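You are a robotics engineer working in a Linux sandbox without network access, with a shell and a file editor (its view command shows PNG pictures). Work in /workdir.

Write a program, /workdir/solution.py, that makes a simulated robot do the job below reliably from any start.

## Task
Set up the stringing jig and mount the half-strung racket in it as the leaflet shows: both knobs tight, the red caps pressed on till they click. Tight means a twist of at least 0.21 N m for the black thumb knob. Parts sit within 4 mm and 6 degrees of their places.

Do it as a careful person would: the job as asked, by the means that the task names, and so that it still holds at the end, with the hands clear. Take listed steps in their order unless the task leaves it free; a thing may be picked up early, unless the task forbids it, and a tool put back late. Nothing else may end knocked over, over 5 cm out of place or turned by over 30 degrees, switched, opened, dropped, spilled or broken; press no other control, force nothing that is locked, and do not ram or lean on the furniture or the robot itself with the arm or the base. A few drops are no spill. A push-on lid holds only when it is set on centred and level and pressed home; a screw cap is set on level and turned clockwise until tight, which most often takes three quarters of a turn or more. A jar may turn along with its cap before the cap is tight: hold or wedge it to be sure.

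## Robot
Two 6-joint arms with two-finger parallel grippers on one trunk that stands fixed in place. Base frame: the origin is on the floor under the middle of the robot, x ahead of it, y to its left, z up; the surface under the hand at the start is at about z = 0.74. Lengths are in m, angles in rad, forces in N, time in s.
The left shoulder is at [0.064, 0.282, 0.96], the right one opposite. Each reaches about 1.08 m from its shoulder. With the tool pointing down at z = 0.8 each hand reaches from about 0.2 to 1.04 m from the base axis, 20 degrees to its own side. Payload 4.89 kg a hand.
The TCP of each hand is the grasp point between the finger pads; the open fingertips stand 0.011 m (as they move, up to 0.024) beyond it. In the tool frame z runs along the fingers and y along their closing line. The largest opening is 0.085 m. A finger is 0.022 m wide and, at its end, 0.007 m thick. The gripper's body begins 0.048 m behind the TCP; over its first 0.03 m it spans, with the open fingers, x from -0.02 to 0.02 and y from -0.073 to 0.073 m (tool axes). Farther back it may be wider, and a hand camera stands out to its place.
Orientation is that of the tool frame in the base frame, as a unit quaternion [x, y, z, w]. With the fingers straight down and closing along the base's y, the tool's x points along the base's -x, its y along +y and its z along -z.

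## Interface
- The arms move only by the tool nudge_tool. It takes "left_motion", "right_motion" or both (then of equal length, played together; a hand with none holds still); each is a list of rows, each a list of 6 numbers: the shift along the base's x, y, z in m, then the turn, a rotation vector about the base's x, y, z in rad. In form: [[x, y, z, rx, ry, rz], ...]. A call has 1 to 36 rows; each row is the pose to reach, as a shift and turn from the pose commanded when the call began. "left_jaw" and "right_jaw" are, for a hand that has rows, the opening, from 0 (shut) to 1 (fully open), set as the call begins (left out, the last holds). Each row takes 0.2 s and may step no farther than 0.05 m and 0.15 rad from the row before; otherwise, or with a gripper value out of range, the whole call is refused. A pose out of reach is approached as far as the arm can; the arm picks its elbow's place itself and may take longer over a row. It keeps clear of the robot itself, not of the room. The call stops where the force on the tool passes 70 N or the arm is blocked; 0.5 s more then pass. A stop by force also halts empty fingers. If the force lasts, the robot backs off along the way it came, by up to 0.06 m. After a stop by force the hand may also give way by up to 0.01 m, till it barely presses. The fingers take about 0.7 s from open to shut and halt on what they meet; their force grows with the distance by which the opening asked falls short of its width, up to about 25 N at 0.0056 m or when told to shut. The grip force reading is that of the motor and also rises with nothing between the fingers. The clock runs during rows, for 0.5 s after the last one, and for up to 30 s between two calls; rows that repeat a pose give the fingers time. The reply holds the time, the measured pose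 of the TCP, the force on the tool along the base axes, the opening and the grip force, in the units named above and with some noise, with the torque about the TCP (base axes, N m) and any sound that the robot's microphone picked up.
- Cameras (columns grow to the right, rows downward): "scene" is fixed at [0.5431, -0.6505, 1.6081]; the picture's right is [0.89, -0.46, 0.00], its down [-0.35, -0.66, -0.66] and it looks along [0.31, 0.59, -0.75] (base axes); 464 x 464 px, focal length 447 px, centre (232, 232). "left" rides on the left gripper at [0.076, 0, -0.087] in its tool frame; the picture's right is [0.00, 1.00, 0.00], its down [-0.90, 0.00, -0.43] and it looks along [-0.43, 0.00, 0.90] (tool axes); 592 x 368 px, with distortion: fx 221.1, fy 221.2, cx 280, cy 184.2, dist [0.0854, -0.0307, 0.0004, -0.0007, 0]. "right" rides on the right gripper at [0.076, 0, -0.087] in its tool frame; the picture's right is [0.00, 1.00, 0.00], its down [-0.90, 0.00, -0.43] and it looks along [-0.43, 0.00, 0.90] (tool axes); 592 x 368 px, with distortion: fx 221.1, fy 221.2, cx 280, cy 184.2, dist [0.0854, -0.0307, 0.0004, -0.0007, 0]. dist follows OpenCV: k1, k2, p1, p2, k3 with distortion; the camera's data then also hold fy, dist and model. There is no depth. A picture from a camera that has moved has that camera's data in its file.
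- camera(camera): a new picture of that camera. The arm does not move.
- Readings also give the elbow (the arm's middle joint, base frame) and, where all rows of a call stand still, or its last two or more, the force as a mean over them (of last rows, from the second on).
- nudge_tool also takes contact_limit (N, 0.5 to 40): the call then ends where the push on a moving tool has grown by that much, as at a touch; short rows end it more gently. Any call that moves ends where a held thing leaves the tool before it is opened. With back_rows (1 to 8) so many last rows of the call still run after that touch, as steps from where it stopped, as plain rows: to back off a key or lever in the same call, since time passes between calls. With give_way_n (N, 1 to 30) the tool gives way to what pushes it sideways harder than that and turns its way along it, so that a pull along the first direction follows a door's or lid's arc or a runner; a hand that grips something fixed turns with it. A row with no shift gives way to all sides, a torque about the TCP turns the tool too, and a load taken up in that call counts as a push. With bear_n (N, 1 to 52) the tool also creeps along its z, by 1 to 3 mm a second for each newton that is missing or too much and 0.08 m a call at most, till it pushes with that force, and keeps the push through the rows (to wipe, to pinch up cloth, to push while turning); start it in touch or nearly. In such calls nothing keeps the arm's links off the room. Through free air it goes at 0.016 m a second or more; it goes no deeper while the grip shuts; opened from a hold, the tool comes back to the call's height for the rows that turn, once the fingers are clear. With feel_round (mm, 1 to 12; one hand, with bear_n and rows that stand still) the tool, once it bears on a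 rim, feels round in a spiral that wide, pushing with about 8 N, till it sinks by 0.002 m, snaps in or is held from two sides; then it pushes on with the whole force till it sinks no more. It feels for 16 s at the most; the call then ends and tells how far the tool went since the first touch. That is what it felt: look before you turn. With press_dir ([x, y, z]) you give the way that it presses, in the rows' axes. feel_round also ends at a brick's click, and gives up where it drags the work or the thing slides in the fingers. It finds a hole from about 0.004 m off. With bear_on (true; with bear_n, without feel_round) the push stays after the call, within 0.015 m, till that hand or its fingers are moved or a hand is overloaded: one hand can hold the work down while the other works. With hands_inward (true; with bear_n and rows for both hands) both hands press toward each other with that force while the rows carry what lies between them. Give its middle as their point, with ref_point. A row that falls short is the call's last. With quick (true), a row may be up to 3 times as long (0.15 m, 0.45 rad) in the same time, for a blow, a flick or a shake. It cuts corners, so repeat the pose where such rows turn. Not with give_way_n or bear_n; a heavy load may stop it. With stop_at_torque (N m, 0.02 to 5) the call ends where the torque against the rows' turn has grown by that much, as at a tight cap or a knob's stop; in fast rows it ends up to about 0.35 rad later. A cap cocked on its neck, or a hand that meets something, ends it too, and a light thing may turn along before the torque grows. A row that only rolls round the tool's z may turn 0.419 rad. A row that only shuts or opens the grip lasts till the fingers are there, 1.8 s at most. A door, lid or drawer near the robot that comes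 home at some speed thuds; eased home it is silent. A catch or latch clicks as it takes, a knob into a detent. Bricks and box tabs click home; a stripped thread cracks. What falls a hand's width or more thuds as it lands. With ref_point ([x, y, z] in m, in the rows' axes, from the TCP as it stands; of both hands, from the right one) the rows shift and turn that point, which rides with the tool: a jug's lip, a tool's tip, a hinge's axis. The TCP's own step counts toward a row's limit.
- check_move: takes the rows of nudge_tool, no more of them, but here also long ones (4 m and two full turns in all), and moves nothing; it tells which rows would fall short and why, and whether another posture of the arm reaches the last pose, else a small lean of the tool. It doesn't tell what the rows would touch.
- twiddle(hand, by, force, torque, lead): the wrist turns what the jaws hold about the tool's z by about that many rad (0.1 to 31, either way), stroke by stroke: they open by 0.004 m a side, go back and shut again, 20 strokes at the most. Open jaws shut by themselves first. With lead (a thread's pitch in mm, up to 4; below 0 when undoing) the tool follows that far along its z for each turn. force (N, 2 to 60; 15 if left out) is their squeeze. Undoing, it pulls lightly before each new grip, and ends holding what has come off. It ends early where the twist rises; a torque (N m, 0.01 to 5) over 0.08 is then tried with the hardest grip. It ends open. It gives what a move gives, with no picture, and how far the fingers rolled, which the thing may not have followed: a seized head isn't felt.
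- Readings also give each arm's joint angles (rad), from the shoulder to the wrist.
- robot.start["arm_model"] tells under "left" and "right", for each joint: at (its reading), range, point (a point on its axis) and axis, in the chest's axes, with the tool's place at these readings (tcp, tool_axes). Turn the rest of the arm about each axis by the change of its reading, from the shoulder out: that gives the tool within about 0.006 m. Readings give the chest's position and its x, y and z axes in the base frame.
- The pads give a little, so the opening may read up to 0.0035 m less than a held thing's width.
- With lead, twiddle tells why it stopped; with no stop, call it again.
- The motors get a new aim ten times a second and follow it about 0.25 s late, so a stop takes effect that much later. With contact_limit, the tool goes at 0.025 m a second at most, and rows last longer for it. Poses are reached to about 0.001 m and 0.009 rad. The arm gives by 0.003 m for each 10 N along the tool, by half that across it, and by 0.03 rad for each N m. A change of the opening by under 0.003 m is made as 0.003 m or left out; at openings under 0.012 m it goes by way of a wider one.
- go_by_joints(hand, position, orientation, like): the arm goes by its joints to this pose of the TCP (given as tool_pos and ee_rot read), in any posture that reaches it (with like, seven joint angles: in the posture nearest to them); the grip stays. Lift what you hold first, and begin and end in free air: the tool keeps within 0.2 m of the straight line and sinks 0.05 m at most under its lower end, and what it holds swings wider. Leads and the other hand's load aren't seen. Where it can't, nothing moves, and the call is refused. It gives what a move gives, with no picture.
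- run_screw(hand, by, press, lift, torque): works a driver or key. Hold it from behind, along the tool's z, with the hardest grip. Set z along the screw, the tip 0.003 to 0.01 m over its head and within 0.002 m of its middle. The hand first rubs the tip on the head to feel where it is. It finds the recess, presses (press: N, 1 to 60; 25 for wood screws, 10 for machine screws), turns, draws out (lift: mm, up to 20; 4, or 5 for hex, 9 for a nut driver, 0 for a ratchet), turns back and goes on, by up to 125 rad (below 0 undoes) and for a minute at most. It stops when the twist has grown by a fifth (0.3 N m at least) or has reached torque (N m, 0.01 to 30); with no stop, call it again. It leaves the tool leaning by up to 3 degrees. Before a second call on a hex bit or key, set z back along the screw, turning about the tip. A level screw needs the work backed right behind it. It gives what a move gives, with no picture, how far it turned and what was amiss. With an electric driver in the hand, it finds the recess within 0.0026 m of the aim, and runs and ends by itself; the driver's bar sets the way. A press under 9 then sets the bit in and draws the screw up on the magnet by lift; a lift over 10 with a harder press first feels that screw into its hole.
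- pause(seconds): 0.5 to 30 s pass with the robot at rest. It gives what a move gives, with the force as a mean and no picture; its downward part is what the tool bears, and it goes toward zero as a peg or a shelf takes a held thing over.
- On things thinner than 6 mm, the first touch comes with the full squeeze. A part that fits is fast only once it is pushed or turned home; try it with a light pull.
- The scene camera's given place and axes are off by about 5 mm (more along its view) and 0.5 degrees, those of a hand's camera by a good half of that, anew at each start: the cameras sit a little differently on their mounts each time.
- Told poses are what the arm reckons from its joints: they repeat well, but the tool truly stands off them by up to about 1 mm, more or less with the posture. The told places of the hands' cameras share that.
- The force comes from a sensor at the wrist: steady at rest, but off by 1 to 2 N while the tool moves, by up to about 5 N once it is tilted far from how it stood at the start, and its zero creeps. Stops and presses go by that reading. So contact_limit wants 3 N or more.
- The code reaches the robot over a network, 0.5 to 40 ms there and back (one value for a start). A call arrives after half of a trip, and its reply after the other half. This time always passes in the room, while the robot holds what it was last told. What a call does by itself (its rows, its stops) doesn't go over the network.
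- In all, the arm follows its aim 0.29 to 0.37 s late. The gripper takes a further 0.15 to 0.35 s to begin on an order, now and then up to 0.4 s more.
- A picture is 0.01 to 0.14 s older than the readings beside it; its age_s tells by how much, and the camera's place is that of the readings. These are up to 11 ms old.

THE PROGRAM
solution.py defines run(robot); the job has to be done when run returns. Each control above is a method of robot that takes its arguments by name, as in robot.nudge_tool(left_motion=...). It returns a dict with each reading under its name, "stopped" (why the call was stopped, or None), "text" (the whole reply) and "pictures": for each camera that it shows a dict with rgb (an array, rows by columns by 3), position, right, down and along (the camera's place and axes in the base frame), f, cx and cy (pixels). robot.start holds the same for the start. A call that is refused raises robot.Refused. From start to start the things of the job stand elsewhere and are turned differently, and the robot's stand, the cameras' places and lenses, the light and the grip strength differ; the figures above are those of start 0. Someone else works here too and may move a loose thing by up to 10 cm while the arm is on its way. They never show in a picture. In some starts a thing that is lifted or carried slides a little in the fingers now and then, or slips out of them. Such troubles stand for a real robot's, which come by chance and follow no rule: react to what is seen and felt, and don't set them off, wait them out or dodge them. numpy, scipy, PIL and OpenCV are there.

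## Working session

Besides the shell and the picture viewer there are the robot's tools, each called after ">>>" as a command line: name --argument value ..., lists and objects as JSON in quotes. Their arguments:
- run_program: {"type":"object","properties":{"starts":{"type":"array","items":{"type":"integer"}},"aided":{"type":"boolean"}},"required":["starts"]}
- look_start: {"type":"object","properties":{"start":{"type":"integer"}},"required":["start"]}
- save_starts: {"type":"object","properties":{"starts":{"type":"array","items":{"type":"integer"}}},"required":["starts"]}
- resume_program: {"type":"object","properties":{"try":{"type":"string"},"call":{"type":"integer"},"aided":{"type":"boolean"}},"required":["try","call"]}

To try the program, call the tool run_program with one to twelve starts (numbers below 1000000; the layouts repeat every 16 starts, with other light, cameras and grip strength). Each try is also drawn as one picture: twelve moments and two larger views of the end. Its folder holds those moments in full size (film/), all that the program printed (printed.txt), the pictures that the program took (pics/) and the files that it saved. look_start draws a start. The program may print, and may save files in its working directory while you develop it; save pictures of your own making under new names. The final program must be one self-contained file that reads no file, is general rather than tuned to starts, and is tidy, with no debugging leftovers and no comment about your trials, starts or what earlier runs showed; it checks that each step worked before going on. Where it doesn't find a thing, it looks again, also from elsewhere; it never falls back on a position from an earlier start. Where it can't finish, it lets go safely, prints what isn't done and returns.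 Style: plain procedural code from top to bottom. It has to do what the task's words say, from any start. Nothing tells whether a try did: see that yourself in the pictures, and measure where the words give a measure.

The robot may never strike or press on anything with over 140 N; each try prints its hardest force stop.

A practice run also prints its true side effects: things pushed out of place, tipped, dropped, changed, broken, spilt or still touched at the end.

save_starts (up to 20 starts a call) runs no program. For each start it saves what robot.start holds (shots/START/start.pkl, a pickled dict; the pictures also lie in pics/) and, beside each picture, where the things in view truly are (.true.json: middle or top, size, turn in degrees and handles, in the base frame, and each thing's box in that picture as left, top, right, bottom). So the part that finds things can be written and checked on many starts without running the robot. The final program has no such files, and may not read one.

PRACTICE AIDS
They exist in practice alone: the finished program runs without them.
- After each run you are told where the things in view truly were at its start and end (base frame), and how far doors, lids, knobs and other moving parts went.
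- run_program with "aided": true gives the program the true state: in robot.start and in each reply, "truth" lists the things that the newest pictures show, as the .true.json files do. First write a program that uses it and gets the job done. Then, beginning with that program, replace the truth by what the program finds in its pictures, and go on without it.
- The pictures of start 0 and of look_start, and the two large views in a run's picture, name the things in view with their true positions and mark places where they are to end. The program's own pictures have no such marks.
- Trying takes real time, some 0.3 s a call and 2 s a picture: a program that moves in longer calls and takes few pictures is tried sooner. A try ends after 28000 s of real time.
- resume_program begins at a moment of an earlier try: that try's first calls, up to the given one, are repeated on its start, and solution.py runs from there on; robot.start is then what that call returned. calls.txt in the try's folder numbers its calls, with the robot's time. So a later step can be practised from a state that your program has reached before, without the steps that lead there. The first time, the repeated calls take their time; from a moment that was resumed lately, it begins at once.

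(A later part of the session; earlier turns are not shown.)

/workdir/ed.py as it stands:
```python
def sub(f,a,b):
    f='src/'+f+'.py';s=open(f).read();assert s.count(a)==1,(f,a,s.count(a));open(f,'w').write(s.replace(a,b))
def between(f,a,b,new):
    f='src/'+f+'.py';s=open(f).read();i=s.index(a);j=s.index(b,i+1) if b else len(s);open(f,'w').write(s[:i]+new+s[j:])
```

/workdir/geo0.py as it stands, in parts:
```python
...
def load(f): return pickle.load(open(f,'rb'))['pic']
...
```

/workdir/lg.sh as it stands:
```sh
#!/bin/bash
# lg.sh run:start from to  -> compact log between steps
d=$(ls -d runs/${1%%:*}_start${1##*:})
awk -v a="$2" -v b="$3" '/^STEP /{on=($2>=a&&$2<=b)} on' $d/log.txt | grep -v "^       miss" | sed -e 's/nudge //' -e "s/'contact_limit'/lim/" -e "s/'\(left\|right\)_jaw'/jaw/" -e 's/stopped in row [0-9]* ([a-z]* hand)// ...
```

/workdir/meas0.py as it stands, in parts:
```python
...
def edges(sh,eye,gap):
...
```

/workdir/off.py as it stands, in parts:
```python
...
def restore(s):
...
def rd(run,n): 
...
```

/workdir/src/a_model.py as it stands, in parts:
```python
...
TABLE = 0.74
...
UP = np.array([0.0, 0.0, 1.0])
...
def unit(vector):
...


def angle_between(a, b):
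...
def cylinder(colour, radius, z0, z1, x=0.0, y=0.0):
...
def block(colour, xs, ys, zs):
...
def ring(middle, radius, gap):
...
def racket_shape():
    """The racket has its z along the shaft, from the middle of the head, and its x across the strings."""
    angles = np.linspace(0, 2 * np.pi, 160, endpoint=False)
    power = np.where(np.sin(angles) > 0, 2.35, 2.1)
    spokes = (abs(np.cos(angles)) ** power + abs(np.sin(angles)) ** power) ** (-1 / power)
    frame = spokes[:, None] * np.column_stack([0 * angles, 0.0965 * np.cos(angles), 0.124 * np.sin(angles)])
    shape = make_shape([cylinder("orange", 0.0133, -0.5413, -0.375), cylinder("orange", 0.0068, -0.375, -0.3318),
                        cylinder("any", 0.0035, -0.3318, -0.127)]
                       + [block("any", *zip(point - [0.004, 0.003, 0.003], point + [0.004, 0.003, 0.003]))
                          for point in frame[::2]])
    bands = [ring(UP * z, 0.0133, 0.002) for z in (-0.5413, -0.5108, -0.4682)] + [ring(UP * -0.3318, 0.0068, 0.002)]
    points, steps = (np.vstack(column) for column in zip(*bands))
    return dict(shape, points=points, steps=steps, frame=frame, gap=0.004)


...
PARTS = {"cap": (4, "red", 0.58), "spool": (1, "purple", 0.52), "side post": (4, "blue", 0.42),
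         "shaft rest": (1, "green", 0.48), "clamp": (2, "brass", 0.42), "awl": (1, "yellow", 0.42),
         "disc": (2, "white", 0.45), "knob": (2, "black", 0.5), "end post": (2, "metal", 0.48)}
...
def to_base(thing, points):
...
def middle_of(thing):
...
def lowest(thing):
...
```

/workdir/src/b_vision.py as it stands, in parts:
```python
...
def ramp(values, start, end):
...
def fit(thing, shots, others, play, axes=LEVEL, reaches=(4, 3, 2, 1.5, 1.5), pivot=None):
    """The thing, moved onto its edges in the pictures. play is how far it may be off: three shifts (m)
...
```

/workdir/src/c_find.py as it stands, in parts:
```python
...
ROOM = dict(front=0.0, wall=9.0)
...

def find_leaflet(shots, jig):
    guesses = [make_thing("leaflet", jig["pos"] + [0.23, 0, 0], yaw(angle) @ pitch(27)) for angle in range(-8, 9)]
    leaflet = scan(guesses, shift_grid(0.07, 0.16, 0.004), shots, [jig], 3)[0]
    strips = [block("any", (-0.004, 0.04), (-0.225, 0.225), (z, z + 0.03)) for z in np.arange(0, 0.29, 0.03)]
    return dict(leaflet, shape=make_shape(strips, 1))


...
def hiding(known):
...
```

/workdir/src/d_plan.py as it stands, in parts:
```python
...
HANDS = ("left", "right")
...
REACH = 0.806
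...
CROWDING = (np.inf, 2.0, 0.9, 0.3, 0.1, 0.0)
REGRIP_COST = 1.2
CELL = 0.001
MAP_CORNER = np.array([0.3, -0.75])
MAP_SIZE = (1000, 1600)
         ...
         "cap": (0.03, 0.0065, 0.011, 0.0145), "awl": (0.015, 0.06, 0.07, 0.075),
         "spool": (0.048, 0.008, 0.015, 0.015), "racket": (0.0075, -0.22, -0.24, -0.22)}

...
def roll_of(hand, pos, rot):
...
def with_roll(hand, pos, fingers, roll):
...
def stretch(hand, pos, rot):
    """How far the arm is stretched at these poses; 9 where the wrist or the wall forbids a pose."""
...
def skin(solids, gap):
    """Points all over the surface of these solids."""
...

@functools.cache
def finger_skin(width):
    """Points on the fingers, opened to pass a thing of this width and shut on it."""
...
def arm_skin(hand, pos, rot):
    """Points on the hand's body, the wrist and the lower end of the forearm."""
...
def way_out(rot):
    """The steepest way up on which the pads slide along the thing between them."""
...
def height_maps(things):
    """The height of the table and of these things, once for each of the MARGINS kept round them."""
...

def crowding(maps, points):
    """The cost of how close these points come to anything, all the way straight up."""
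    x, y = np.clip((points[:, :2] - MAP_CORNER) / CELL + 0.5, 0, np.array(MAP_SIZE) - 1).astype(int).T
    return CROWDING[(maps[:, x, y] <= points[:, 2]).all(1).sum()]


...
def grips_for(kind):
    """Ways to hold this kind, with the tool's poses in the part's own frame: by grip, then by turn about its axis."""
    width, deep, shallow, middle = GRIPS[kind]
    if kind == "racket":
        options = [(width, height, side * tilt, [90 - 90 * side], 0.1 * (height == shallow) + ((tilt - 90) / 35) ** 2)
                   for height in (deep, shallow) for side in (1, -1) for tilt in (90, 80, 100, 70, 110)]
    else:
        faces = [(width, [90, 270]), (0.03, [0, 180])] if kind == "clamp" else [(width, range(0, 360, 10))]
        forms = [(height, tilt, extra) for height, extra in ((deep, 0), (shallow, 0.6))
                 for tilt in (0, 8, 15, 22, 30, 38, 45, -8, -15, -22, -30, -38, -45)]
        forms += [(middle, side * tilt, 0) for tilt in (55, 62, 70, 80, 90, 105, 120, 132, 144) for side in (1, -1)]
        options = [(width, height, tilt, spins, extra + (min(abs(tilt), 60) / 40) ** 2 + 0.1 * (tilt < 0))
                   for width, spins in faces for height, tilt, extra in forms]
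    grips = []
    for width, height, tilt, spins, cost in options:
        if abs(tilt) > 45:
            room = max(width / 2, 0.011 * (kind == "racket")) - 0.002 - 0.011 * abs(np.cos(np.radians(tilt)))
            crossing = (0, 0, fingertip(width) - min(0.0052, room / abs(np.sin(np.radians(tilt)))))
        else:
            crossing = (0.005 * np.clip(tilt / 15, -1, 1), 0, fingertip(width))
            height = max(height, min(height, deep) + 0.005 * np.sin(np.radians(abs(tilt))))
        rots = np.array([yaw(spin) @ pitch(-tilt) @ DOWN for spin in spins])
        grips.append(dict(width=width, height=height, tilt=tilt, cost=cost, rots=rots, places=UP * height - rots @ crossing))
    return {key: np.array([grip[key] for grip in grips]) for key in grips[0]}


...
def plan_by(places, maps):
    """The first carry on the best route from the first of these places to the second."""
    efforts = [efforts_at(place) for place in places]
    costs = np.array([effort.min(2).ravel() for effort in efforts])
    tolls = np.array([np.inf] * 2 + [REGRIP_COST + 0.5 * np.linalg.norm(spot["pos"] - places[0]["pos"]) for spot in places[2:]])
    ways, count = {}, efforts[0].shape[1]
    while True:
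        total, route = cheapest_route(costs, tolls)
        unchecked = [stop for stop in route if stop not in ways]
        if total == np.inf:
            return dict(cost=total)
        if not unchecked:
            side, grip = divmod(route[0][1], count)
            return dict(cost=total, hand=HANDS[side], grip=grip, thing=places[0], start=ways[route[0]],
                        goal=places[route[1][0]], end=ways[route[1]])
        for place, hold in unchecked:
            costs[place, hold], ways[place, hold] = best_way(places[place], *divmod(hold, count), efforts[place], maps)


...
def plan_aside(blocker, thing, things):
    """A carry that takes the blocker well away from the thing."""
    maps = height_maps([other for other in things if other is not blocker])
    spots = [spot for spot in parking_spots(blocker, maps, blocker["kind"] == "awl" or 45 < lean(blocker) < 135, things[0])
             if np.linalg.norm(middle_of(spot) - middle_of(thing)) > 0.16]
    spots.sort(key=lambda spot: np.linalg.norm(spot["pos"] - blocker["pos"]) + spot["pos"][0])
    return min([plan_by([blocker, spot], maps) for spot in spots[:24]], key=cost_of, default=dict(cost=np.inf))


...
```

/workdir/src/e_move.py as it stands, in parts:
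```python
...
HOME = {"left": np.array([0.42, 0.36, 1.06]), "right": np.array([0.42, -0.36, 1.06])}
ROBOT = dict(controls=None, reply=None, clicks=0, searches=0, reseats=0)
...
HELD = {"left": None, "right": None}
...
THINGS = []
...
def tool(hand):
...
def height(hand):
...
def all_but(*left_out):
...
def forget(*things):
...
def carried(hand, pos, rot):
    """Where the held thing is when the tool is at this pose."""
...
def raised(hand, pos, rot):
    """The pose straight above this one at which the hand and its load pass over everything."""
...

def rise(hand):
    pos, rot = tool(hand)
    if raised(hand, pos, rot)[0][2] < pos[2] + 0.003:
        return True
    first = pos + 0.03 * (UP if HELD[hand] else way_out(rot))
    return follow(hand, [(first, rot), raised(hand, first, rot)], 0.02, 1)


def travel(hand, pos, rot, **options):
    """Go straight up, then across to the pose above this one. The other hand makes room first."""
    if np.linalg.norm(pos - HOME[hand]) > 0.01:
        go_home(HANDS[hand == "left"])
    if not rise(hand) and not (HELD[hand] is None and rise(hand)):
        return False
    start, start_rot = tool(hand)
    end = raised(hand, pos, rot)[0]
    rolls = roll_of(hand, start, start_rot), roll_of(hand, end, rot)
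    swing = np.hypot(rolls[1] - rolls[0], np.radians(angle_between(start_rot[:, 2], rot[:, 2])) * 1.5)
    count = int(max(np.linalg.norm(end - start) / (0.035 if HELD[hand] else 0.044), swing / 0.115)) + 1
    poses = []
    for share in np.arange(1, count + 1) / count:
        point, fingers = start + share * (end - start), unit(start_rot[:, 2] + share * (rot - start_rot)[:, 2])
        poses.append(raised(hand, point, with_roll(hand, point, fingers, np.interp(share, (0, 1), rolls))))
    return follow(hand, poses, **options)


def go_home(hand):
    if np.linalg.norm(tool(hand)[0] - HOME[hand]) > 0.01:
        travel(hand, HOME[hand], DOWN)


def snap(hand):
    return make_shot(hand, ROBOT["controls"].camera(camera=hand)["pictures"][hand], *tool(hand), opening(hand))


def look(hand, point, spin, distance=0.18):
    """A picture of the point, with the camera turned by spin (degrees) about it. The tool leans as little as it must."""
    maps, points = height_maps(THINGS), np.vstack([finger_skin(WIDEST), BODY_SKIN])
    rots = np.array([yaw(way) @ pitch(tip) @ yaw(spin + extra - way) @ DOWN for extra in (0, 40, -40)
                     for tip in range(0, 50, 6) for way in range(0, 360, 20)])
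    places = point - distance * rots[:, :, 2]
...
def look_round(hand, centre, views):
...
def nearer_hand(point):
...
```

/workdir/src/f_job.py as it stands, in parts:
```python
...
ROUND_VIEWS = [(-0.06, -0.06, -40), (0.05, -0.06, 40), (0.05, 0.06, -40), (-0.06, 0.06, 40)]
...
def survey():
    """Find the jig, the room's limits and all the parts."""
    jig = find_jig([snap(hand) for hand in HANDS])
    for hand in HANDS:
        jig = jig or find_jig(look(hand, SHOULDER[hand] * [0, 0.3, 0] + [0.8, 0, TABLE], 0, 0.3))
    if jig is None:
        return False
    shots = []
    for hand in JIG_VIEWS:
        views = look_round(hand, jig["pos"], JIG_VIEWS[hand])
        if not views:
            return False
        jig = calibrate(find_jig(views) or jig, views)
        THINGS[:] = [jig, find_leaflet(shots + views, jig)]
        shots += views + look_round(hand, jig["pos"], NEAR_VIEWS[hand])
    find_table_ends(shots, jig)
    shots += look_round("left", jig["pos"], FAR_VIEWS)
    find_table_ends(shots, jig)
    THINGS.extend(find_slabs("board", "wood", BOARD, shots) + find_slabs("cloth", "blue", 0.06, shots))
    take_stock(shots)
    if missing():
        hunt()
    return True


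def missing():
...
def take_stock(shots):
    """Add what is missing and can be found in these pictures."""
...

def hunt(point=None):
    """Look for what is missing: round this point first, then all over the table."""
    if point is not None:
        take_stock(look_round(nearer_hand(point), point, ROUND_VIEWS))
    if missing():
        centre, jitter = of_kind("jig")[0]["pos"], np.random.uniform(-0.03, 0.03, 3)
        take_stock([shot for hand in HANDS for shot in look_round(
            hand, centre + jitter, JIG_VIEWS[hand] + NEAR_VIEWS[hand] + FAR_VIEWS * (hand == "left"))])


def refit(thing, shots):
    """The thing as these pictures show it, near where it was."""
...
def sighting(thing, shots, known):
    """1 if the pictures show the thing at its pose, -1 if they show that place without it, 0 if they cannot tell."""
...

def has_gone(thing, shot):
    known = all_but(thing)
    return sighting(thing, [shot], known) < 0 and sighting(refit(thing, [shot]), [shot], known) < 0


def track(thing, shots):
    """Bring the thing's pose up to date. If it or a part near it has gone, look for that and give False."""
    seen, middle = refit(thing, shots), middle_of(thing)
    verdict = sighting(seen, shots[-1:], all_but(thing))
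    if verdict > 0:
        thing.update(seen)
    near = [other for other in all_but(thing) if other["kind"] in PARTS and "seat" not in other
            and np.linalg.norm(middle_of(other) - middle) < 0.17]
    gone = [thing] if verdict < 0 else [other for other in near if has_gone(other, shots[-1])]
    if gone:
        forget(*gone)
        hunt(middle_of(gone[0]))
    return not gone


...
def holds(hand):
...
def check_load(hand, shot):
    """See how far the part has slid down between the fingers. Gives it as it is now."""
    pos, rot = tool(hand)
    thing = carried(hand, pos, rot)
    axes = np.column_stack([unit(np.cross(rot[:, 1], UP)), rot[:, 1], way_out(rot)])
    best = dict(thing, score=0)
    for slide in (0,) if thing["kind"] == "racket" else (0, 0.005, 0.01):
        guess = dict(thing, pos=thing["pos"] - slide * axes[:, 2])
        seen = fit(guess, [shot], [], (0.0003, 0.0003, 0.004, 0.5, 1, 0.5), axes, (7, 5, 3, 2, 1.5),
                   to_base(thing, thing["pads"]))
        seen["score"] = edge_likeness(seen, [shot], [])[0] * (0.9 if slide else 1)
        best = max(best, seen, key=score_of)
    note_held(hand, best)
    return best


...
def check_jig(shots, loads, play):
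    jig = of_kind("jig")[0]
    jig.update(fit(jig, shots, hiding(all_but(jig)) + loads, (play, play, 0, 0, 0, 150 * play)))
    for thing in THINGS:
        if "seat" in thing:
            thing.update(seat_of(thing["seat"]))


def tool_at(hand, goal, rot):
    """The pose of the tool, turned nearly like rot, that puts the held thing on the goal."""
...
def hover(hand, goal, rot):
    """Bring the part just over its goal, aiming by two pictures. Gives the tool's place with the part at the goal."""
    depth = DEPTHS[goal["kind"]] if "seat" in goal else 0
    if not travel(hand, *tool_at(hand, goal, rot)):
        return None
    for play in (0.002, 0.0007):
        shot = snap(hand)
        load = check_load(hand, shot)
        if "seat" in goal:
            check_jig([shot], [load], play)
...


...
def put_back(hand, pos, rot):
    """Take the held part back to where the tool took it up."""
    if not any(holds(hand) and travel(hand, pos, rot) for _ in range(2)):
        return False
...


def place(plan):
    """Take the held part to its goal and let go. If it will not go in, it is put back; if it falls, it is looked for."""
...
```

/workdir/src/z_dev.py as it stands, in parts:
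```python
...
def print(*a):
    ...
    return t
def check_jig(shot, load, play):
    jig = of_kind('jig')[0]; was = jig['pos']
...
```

View /workdir/v/a.png

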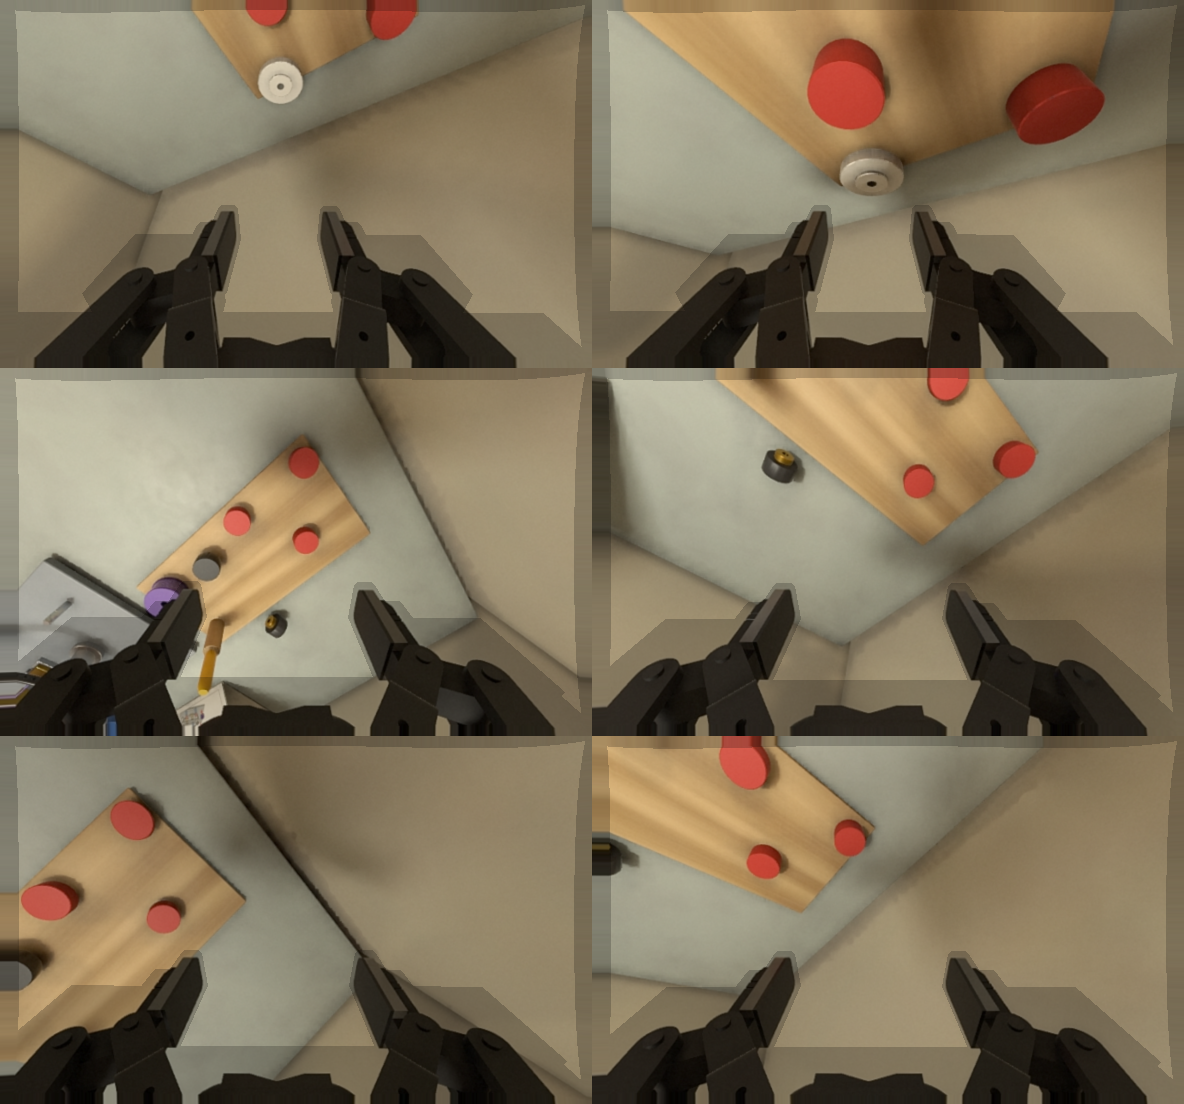

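```bash
cd /workdir && for s in 36 42 44 45 55; do echo == $s; ./lg.sh 013:$s 9 9 130 | grep -E "picked|moved|check|left to|lim': 4|lim: [46]"; done; ./lg.sh 013:44 10 11 150 | grep -B12 -A3 "NOT PICKED" | head -40
```

```text
== 36
 picked score 0.68 err [-0.1 -2.2 0.1] tilt 91.0/1
 load moved [ 0.1 -0.2 0.3] mm [ 0. -0.2 0.1] deg like 0.69 err [ 0.1 -2.7 -0.1] tilt 90.0/0
 jig moved [ 0.5 -1.2] mm at [.8576 .0831 0.74 ] yaw -0.12
 load moved [0.3 0.1 1.8] mm [0. 0.1 0. ] deg like 0.67 err [-0.3 -2. -1.8] tilt 90.2/0
 jig moved [ 0. -0.3] mm at [.8576 .0827 0.74 ] yaw -0.12
 #261 t584 r n10 {lim: 4} -> [ .8574 -.1407 .8615] w.0073 F[ 0.1 -0.3 -0.5] 
 #262 t586 r n11 {lim: 6} -> [ .857 -.1408 .8365] w.0073 F[0.5 0.2 1.3] : TOUCH
 left to go -1.2 
 jig moved [-0.3 1.2] mm at [.8573 .0839 0.74 ] yaw 0.11
 racket check ok [0. 0. 0.] err [-0.3 -1.3 -0. ] tilt 90.0/0
== 42
 picked score 0.70 err [-0. -0.1 -0.4] tilt 91.0/1
 load moved [-0. 0. 2.7] mm [ 0. -0.3 0.1] deg like 0.80 err [-0.2 0.3 -3.6] tilt 90.0/0
 jig moved [-0.1 -1.6] mm at [.8573 .0337 0.74 ] yaw 0.02
 load moved [0. 0.6 4. ] mm [-0. -0.2 -0.1] deg like 0.83 err [ -0.5 0.8 -10.1] tilt 89.5/5
 jig moved [-0.1 0.2] mm at [.8572 .0339 0.74 ] yaw -0.00
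 #228 t504 r n10 {lim: 4} -> [ .8576 -.186 .8683] w.0071 F[0.1 0.1 0.1] 
 #229 t507 r n11 {lim: 6} -> [ .858 -.1859 .8409] w.0071 F[ 0.1 -0.3 -0.1] 
 left to go -3.5 
 jig moved [1.2 2.2] mm at [.8583 .0361 0.74 ] yaw -0.09
 racket check ok [0. 0. 0.] err [ 0. 2.9 -0. ] tilt 90.0/0
== 44
 picked score 0.66 err [ 0.4 -0.3 -0.6] tilt 91.0/1
 load moved [-0.3 -0.2 -1.7] mm [ 0. -0.2 0.2] deg like 0.67 err [-0.1 0.4 1. ] tilt 89.6/0
 jig moved [0. 1.3] mm at [.8581 .0864 0.74 ] yaw -0.01
 load moved [-0.1 0.1 -0.7] mm [ 0. -0.3 0. ] deg like 0.75 err [-0.7 -0.2 0. ] tilt 89.7/0
 jig moved [-0.1 -0. ] mm at [.8579 .0864 0.74 ] yaw 0.01
 #226 t474 r n10 {lim: 4} -> [ .8585 -.1365 .8584] w.0072 F[-0.3 -0.5 -0.5] 
 #227 t477 r n11 {lim: 6} -> [ .8585 -.1365 .8345] w.0072 F[-0.4 -0.7 1.1] : TOUCH
 left to go 0.1 
 jig moved [ 0.4 -1.7] mm at [.8583 .0846 0.74 ] yaw -0.14
 racket check ok [0. 0. 0.] err [-0.2 -1.5 0. ] tilt 90.0/0
== 45
 picked score 0.66 err [ 0.5 -0.5 -0.4] tilt 90.9/1
 load moved [ 0.3 0.8 -0.8] mm [-0. -0.4 -0.2] deg like 0.55 err [ 0.1 -0.3 -0.4] tilt 89.7/0
 jig moved [ 0.4 -1.5] mm at [.8581 .1345 0.74 ] yaw 0.10
 load moved [-0.1 -0.1 -1.6] mm [-0. -0.6 -0. ] deg like 0.64 err [-0.2 -0.2 -0.5] tilt 89.4/0
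 jig moved [-0.2 0.4] mm at [.8579 .1348 0.74 ] yaw 0.08
 #246 t501 r n10 {lim: 4} -> [ .858 -.1081 .8607] w.0072 F[-0.8 0.9 -1.1] 
 #247 t504 r n11 {lim: 6} -> [ .8577 -.1081 .8345] w.0072 F[-1.6 0.4 4.2] 
 left to go -1.7 
 jig moved [0. 0.8] mm at [.8579 .1356 0.74 ] yaw -0.11
 racket check ok [0. 0. 0.] err [-0.5 0.5 -0. ] tilt 90.0/0
== 55
 picked score 0.71 err [ 0.1 1. -0.1] tilt 90.9/1
 load moved [-0. -1.1 1.3] mm [ 0. -0. 0.3] deg like 0.55 err [ 0.7 2.3 -3.4] tilt 90.1/4
 jig moved [ 0.2 -1.6] mm at [.8575 .0355 0.74 ] yaw 0.34
 load moved [ 0. -0.2 2.4] mm [0. 0. 0.1] deg like 0.66 err [ 0.2 2.1 -5.1] tilt 90.0/4
 jig moved [-0.4 0.3] mm at [.8571 .0357 0.74 ] yaw 0.34
 #228 t504 r n10 {lim: 4} -> [ .8586 -.184 .8631] w.0072 F[ 0.1 -0.2 -0.4] 
 #229 t507 r n11 {lim: 6} -> [ .8581 -.1841 .837 ] w.0072 F[-0.1 -0.2 2.9] 
 left to go -2.0 
 jig moved [0.7 0.7] mm at [.8578 .0364 0.74 ] yaw -0.06
 racket check ok [0. 0. 0.] err [-0.4 2.2 -0. ] tilt 90.0/0
 #255 t535 l n4 {jaw: .588} -> [ .8581 -.0203 .8474] w.0504 F[ 0.1 -0.5 1. ] 
 #256 t537 l n5 -> [ .8583 -.0203 .9113] w.0504 F[ 0.4 -0.8 -0.1] 
 #257 snap left
 shown disc 0.80 views 1.0 lean 0.1 err [-0.4 -1.5 -0.2] tilt 0.1/0
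 placed err [ 0.1 -1.2 -0.2] tilt 0.0/0
STEP 11 ('disc', 0.0, .111, .081) after call 257, 1274s (moves 895, cam 140)
PICK disc at [.9955 .5198 .7519] lean 17 by left tilt 30 cost 1.5 to ('disc', 0.0, .111, .081)
 #258 t541 l n15 {jaw: 1.0} -> [.9644 .5199 .9126] w.0852 F[ 0.6 -0.6 -0.8] 
 #259 snap left
 #260 t545 l n15 {jaw: .588} -> [.9956 .5185 .9065] w.0504 F[ 0.3 -0.3 -0.3] 
 #261 snap left
 shown disc 0.83 views 1.0 lean 17.8 err [-0.2 -0.8 0.1] tilt 17.8/18
 !! NOT PICKED disc score 0.63 err [-0.2 -0.8 0.1] tilt 17.8/18
PICK disc at [.9948 .5202 .7521] lean 18 by left tilt 30 cost 1.6 to ('disc', 0.0, .111, .081)
 #262 t550 l n14 {jaw: 1.0} -> [.9633 .5204 .9131] w.0852 F[ 0.6 -0.8 -0.5] 
 #263 snap left
```

```bash
cd /workdir && for r in 012:32 012:33 012:37 012:38 012:39 013:36 013:42 013:44 013:45 013:55; do d=$(ls -d runs/${r%%:*}_start${r##*:}); echo "$r $(grep 'PICK racket' $d/log.txt | cut -c40-90) $(awk '/PICK racket/{on=1} /STEP 10/{on=0} on' $d/log.txt | grep -A2 -B2 ' picked' | grep '#' | grep -o 'F\[.*\]' | tr '\n' ' ') $(awk '/PICK racket/{on=1} /STEP 10/{on=0} on' $d/log.txt | grep 'load moved' | grep -o 'tilt.*' | tr '\n' ' ')"; done; ./lg.sh 013:42 9 9 150 | sed -n 12,24p; grep -o "T\[[^]]*\]" <(awk '/PICK racket/{on=1} /STEP 10/{on=0} on' runs/013_start42/log.txt) | tr '\n' ' '
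```

```text
012:32 ean 91 by right tilt 90 cost 0.3 to ('racket', 0, 0 F[ 0.6 -0.2 -0.4] T[ 0.1   0.1  -0.07] F[ 0.5 -0.5 -1.2] T[ 0.07  0.11 -0.04]  tilt 90.3/0 tilt 89.7/1 
012:33 ean 91 by right tilt 90 cost 0.3 to ('racket', 0, 0 F[-0.6  0.  -0.6] T[ 0.   -0.06 -0.06] F[-0.3  0.2 -2.1] T[-0.02 -0.03 -0.03]  tilt 90.1/0 tilt 90.2/0 
012:37 ean 91 by right tilt 100 cost 0.3 to ('racket', 0,  F[-0.2 -0.6  1.3] T[0.01 0.02 0.06] F[ 0.1 -0.5 -1. ] T[ 0.1   0.   -0.01]  tilt 90.0/0 tilt 89.1/1 
012:38 ean 91 by right tilt 90 cost 0.3 to ('racket', 0, 0 F[0.1 0.  0.4] T[0.13 0.01 0.01] F[ 0.3  0.  -1.2] T[ 0.02  0.04 -0.01]  tilt 90.0/0 tilt 89.7/1 
012:39 ean 91 by right tilt 90 cost 0.3 to ('racket', 0, 0 F[-0.5  0.4  1. ] T[-0.19 -0.04 -0.03] F[ 0.2 -0.6 -1.2] T[ 0.12  0.03 -0.02]  tilt 89.9/0 tilt 89.8/0 
013:36 ean 91 by right tilt 100 cost 0.3 to ('racket', 0,  F[0.3 0.1 1.6] T[-0.22  0.08 -0.01] F[-0.2 -0.3 -0.5] T[ 0.06 -0.01 -0.02]  tilt 90.0/0 tilt 90.2/0 
013:42 ean 91 by right tilt 90 cost 0.3 to ('racket', 0, 0 F[-0.2  0.   1.1] T[ 0.21 -0.06  0.04] F[-0.3 -0.5 -0.6] T[ 0.09 -0.04 -0.01]  tilt 90.0/0 tilt 89.5/5 
013:44 ean 91 by right tilt 100 cost 0.3 to ('racket', 0,  F[-0.4 -1.   2.2] T[-0.12  0.08  0.08] F[-0.6 -0.5 -1.7] T[ 0.11 -0.06 -0.03]  tilt 89.6/0 tilt 89.7/0 
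013:45 ean 91 by right tilt 100 cost 0.6 to ('racket', 0,  F[-0.8  1.3  0.2] T[-0.09 -0.11  0.04] F[-0.6  1.5 -1.2] T[-0.17 -0.1  -0.01]  tilt 89.7/0 tilt 89.4/0 
013:55 ean 91 by right tilt 90 cost 0.3 to ('racket', 0, 0 F[ 0.2 -0.1  0.8] T[-0.02  0.02  0.02] F[-0.1  0.  -0.9] T[-0.02 -0.03 -0.01]  tilt 90.1/4 tilt 90.0/4 
 picked score 0.70 err [-0. -0.1 -0.4] tilt 91.0/1
 #222 t495 r n8 -> [.6836 .1771 .8987] w.0071 F[-0.3 -0.5 -0.6] 
 #223 t498 r n14 -> [ .857 -.1846 .9012] w.0071 F[-0.1 0.4 -0.7] 
 #224 snap right
 load moved [-0. 0. 2.7] mm [ 0. -0.3 0.1] deg like 0.80 err [-0.2 0.3 -3.6] tilt 90.0/0
 jig moved [-0.1 -1.6] mm at [.8573 .0337 0.74 ] yaw 0.02
 #225 t500 r n5 -> [ .8581 -.1862 .8772] w.0071 F[-0.3 -0.3 0.1] 
 #226 snap right
 load moved [0. 0.6 4. ] mm [-0. -0.2 -0.1] deg like 0.83 err [ -0.5 0.8 -10.1] tilt 89.5/5
 jig moved [-0.1 0.2] mm at [.8572 .0339 0.74 ] yaw -0.00
 #227 t502 r n4 -> [ .8581 -.1863 .8809] w.0071 F[ 0.2 -0.4 -1. ] 
 #228 t504 r n10 {lim: 4} -> [ .8576 -.186 .8683] w.0071 F[0.1 0.1 0.1] 
 #229 t507 r n11 {lim: 6} -> [ .858 -.1859 .8409] w.0071 F[ 0.1 -0.3 -0.1] 
T[ 0.04 -0.04  0.01] T[0.04 0.   0.  ] T[ 0.05 -0.04  0.01] T[ 0.   -0.07  0.  ] T[ 0.01 -0.08  0.02] T[ 0.21 -0.06  0.04] T[ 0.09 -0.04 -0.01] T[-0.05 -0.01 -0.01] T[ 0.06 -0.05  0.01] T[ 0.06  0.01 -0.01] T[0.   0.01 0.01] T[ 0.11  0.   -0.03] T[ 0.02 -0.02  0.01] T[ 0.04 -0.01 -0.02] T[ 0.05 -0.07  0.  ] T[0.04 0.06 0.01] T[0.11 0.14 0.01] T[ 0.05  0.07 -0.02] T[0.07 0.11 0.01] 
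```

```bash
cd /workdir && python - <<'E'
from ed import *
sub('a_model','''                        cylinder("any", 0.0035, -0.3318, -0.127)]
''','''                        cylinder("any", 0.0035, -0.3318, -0.127),
                        block("any", (-0.0005, 0.0005), (-0.031, 0.031), (-0.12, 0.12))]
''')
sub('c_find','''def find_leaflet(''','''def edge_risk(spots):
    """From 0 to 1, how readily a thing that falls at these spots would go over the table's edge."""
    return ramp(np.minimum(spots[..., 0] - ROOM["front"], ROOM["wall"] - spots[..., 1]), 0.16, 0.03)


def find_leaflet(''')
sub('d_plan','"racket": (0.0075, -0.22, -0.24, -0.22)}','"racket": (0.0075, -0.243, -0.228, -0.243)}')
sub('d_plan','0.1 * (height == shallow) + ((tilt - 90) / 35) ** 2','0.6 * (height == shallow) + ((tilt - 90) / 35) ** 2')
between('d_plan','def crowding','@functools.cache\ndef grips_for','''def heights_under(maps, points):
    x, y = np.clip((points[:, :2] - MAP_CORNER) / CELL + 0.5, 0, np.array(MAP_SIZE) - 1).astype(int).T
    return maps[..., x, y]


def crowding(maps, points):
    """The cost of how close these points come to anything, all the way straight up."""
    return CROWDING[(heights_under(maps, points) <= points[:, 2]).all(1).sum()]


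''')
sub('d_plan','''    tolls = np.array([np.inf] * 2 + [REGRIP_COST + 0.5 * np.linalg.norm(spot["pos"] - places[0]["pos"]) for spot in places[2:]])
''','''    spots = np.array([place["pos"] for place in places])
    tolls = REGRIP_COST + 0.5 * np.linalg.norm(spots - spots[0], axis=1) + 0.7 * edge_risk(spots)
    tolls[:2] = np.inf
''')
sub('d_plan','''np.linalg.norm(spot["pos"] - blocker["pos"]) + spot["pos"][0])''','''np.linalg.norm(spot["pos"] - blocker["pos"]) + spot["pos"][0] + 0.4 * edge_risk(spot["pos"]))''')
between('e_move','def rise(hand)','def go_home','''def rise(hand):
    pos, rot = tool(hand)
    if raised(hand, pos, rot)[0][2] < pos[2] + 0.003:
        return True
    first = pos + 0.03 * way_out(rot)
    return follow(hand, [(first, rot), raised(hand, first, rot)], 0.02, 1)


def route(hand, corners, rot, step, angle):
    """Poses along the corners, at most a step and an angle apart, on which the tool turns from how it is to rot."""
    corners, start_rot = np.array(corners), tool(hand)[1]
    marks = np.r_[0, np.cumsum(np.linalg.norm(np.diff(corners, axis=0), axis=1) + 1e-6)]
    rolls = roll_of(hand, corners[0], start_rot), roll_of(hand, corners[-1], rot)
    swing = np.hypot(rolls[1] - rolls[0], np.radians(angle_between(start_rot[:, 2], rot[:, 2])) * 1.5)
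    poses = []
    for share in np.linspace(0, 1, int(max(marks[-1] / step, swing / angle)) + 2):
        point = np.array([np.interp(share * marks[-1], marks, axis) for axis in corners.T])
        fingers = unit(start_rot[:, 2] + share * (rot - start_rot)[:, 2])
        poses.append((point, with_roll(hand, point, fingers, np.interp(share, (0, 1), rolls))))
    return poses


def travel(hand, pos, rot, **options):
    """Take the empty hand straight up, then across to the pose above this one. The other hand makes room first."""
    if np.linalg.norm(pos - HOME[hand]) > 0.01:
        go_home(HANDS[hand == "left"])
    if not rise(hand) and not rise(hand):
        return False
    poses = route(hand, [tool(hand)[0], raised(hand, pos, rot)[0]], rot, 0.044, 0.115)
    return follow(hand, [raised(hand, *pose) for pose in poses[1:]], **options)


def skimming(hand, poses, points, heights):
    """The poses, each only as high as it takes for the arm and these points of the tool to clear the heights."""
    floors = []
    for pos, rot in poses:
        cloud = np.vstack([points @ rot.T + pos, arm_skin(hand, pos, rot)])
        floors.append(min(pos[2] + (heights_under(heights, cloud) - cloud[:, 2]).max(), raised(hand, pos, rot)[0][2]))
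    floors[0] = max(floors[0], poses[0][0][2])
    apart = abs(np.subtract.outer(*[np.arange(len(poses))] * 2))
    levels = (floors - 0.008 * np.maximum(apart - 1, 0)).max(1)
    return [(np.r_[pos[:2], level], rot) for (pos, rot), level in zip(poses, levels)]


def hazard(hand, poses):
    """How much harm a fall on this way could do. A way beyond the arm's reach comes last."""
    places, rots = (np.array(column) for column in zip(*poses))
    risks = (places[:, 2] - TABLE) * (1 + 4 * edge_risk(places))
    return risks.sum() + risks[0] * (places[0, 2] - height(hand)) / 0.02 + 99 * (stretch(hand, places, rots) > REACH).sum()


def carry(hand, pos, rot):
    """Take the load to just above this pose, on a way that is low and keeps off the table's edges."""
    held, start, maps = HELD[hand], tool(hand)[0], height_maps(THINGS)
    heights = np.maximum(np.maximum(maps[0], TABLE) + 0.012, maps[-1]) + 0.004
    box = block("any", *zip(held["shape"]["low"].min(0), held["shape"]["high"].max(0)))
    points = np.vstack([to_base(held, skin([box], 0.008)), finger_skin(held["width"])])
    detours = [[]] + [[spot] for middle in (start, (start + pos) / 2) for spot in ring(middle, 0.08, 1)[0]]
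    ways = [skimming(hand, route(hand, [start, *detour, pos], rot, 0.01, 0.055), points, heights) for detour in detours]
    way = min(ways, key=functools.partial(hazard, hand))
    return follow(hand, way[:1] + way[:-1:2] + way[-1:], 0.026)


''')
sub('f_job','''    if not travel(hand, *tool_at(hand, goal, rot)):
        return None''','''    if not carry(hand, *tool_at(hand, goal, rot)):
        return None''')
sub('f_job','holds(hand) and travel(hand, pos, rot)','holds(hand) and carry(hand, pos, rot)')
sub('f_job','''jig.update(fit(jig, shots, hiding(all_but(jig)) + loads, (play, play, 0, 0, 0, 150 * play)))''','''jig.update(fit(jig, shots, hiding(all_but(jig)) + loads, (play, play, 0, 0, 0, 150 * play),
                   reaches=(5, 4, 3, 2, 1.5, 1.5)))''')
between('f_job','    best = dict(thing, score=0)\n','        seen["score"] = edge','''    slides, play = (0, 0.005, 0.01), (0.0003, 0.0003, 0.004, 0.5, 1, 0.5)
    if thing["kind"] == "racket":
        slides, play = (0,), (0.001, 0.0003, 0.001, 0.5, 2, 0.3)
    best = dict(thing, score=0)
    for slide in slides:
        guess = dict(thing, pos=thing["pos"] - slide * axes[:, 2])
        seen = fit(guess, [shot], [], play, axes, (7, 5, 3, 2, 1.5), to_base(thing, thing["pads"]))
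''')
between('f_job','def hunt(point=None)','    if missing():\n        centre','''def hunt(point=None):
    """Look for what is missing: round this point first, where more may have moved, then all over the table."""
    if point is not None:
        shots = look_round(nearer_hand(point), point, ROUND_VIEWS)
        forget(*gone_near(point, shots))
        take_stock(shots)
''')
between('f_job','def has_gone','def track','''def gone_near(point, shots, *left_out):
    """The loose parts round the point that are no longer where they were."""
    near = [thing for thing in all_but(*left_out) if thing["kind"] in PARTS and "seat" not in thing
            and np.linalg.norm(middle_of(thing) - point) < 0.17]
    return [thing for thing in near if sighting(thing, shots, all_but(thing)) < 0
            and sighting(refit(thing, shots), shots, all_but(thing)) < 0]


''')
between('f_job','    near = [other for other in all_but(thing)','    if gone:','''    gone = [thing] if verdict < 0 else gone_near(middle, shots[-1:], thing)
''')
sub('z_dev','''def check_jig(shot, load, play):''','''_carry = carry
def carry(hand, pos, rot):
    global follow
    inner = follow
    def spy(h, poses, *a, **k):
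        print('   carry', ' '.join('%.0f' % (1000 * (lowest(carried(h, *p)) - TABLE)) for p in poses), 'via', poses[len(poses) // 3][0])
        return inner(h, poses, *a, **k)
    follow = spy
    try:
        return _carry(hand, pos, rot)
    finally:
        follow = inner
def check_jig(shot, load, play):''')
E
cat > t21.py <<'E'
from off import *
import re
r=sys.argv[1]
L=open(rd(r,0)+'/log.txt').read()
im=None
for m in re.finditer(r'PICK (.*?) at .*?to (.*?)\n(.*?) picked.*?#(\d+) snap',L,re.S):
    kind=m.group(1);n=int(m.group(4))
    d=pickle.load(open(rd(r,0)+'/s%04d.pkl'%n,'rb'));restore(d['state']);h=d['args'][0]
    if not HELD[h]: continue
    p0=np.array([float(x) for x in re.findall(r'-> \[(.*?)\]',m.group(3))[-1].split()])
    n0=int(re.findall(r'#(\d+) snap',m.group(3))[-1]);R0=pickle.load(open(rd(r,0)+'/s%04d.pkl'%n0,'rb'))['args'][3]
    ROBOT['reply']={h+'_tool_pos':p0,h+'_ee_rot':Rotation.from_matrix(R0).as_quat()}
    p1,R1=d['args'][2:4];p1=p1+UP*(TABLE+0.02-lowest(carried(h,p1,R1)))
    got=[]
    follow=lambda h,poses,*a,**k:got.extend(poses)
    t0=time.time();carry(h,p1,R1)
    print(HELD[h]['kind'],h,'%.1fs'%(time.time()-t0),' '.join('%.0f'%(1000*(lowest(carried(h,*p))-TABLE)) for p in got))
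    if im is None:
        H=height_maps(THINGS)[0];im=cv2.cvtColor(np.clip((H-0.69)*1200,0,255).astype(np.uint8),cv2.COLOR_GRAY2BGR)
    P=np.array([((p[0][:2]-MAP_CORNER)/CELL)[::-1] for p in got]).astype(np.int32)
    cv2.polylines(im,[P],False,tuple(int(c) for c in np.random.randint(60,255,3)),2)
cv2.imwrite('v/a.png',im[200:900,150:1500][::-1,::-1])
E
python t21.py 013:55
```

```text
Traceback (most recent call last):
  File "<string>", line 1127, in call
AttributeError: 'NoneType' object has no attribute 'nudge_tool'

During handling of the above exception, another exception occurred:

Traceback (most recent call last):
  File "/workdir/t21.py", line 16, in <module>
    t0=time.time();carry(h,p1,R1)
                   ~~~~~^^^^^^^^^
  File "<string>", line 1280, in carry
  File "<string>", line 1197, in follow
  File "<string>", line 1128, in call
AttributeError: 'NoneType' object has no attribute 'Refused'
```

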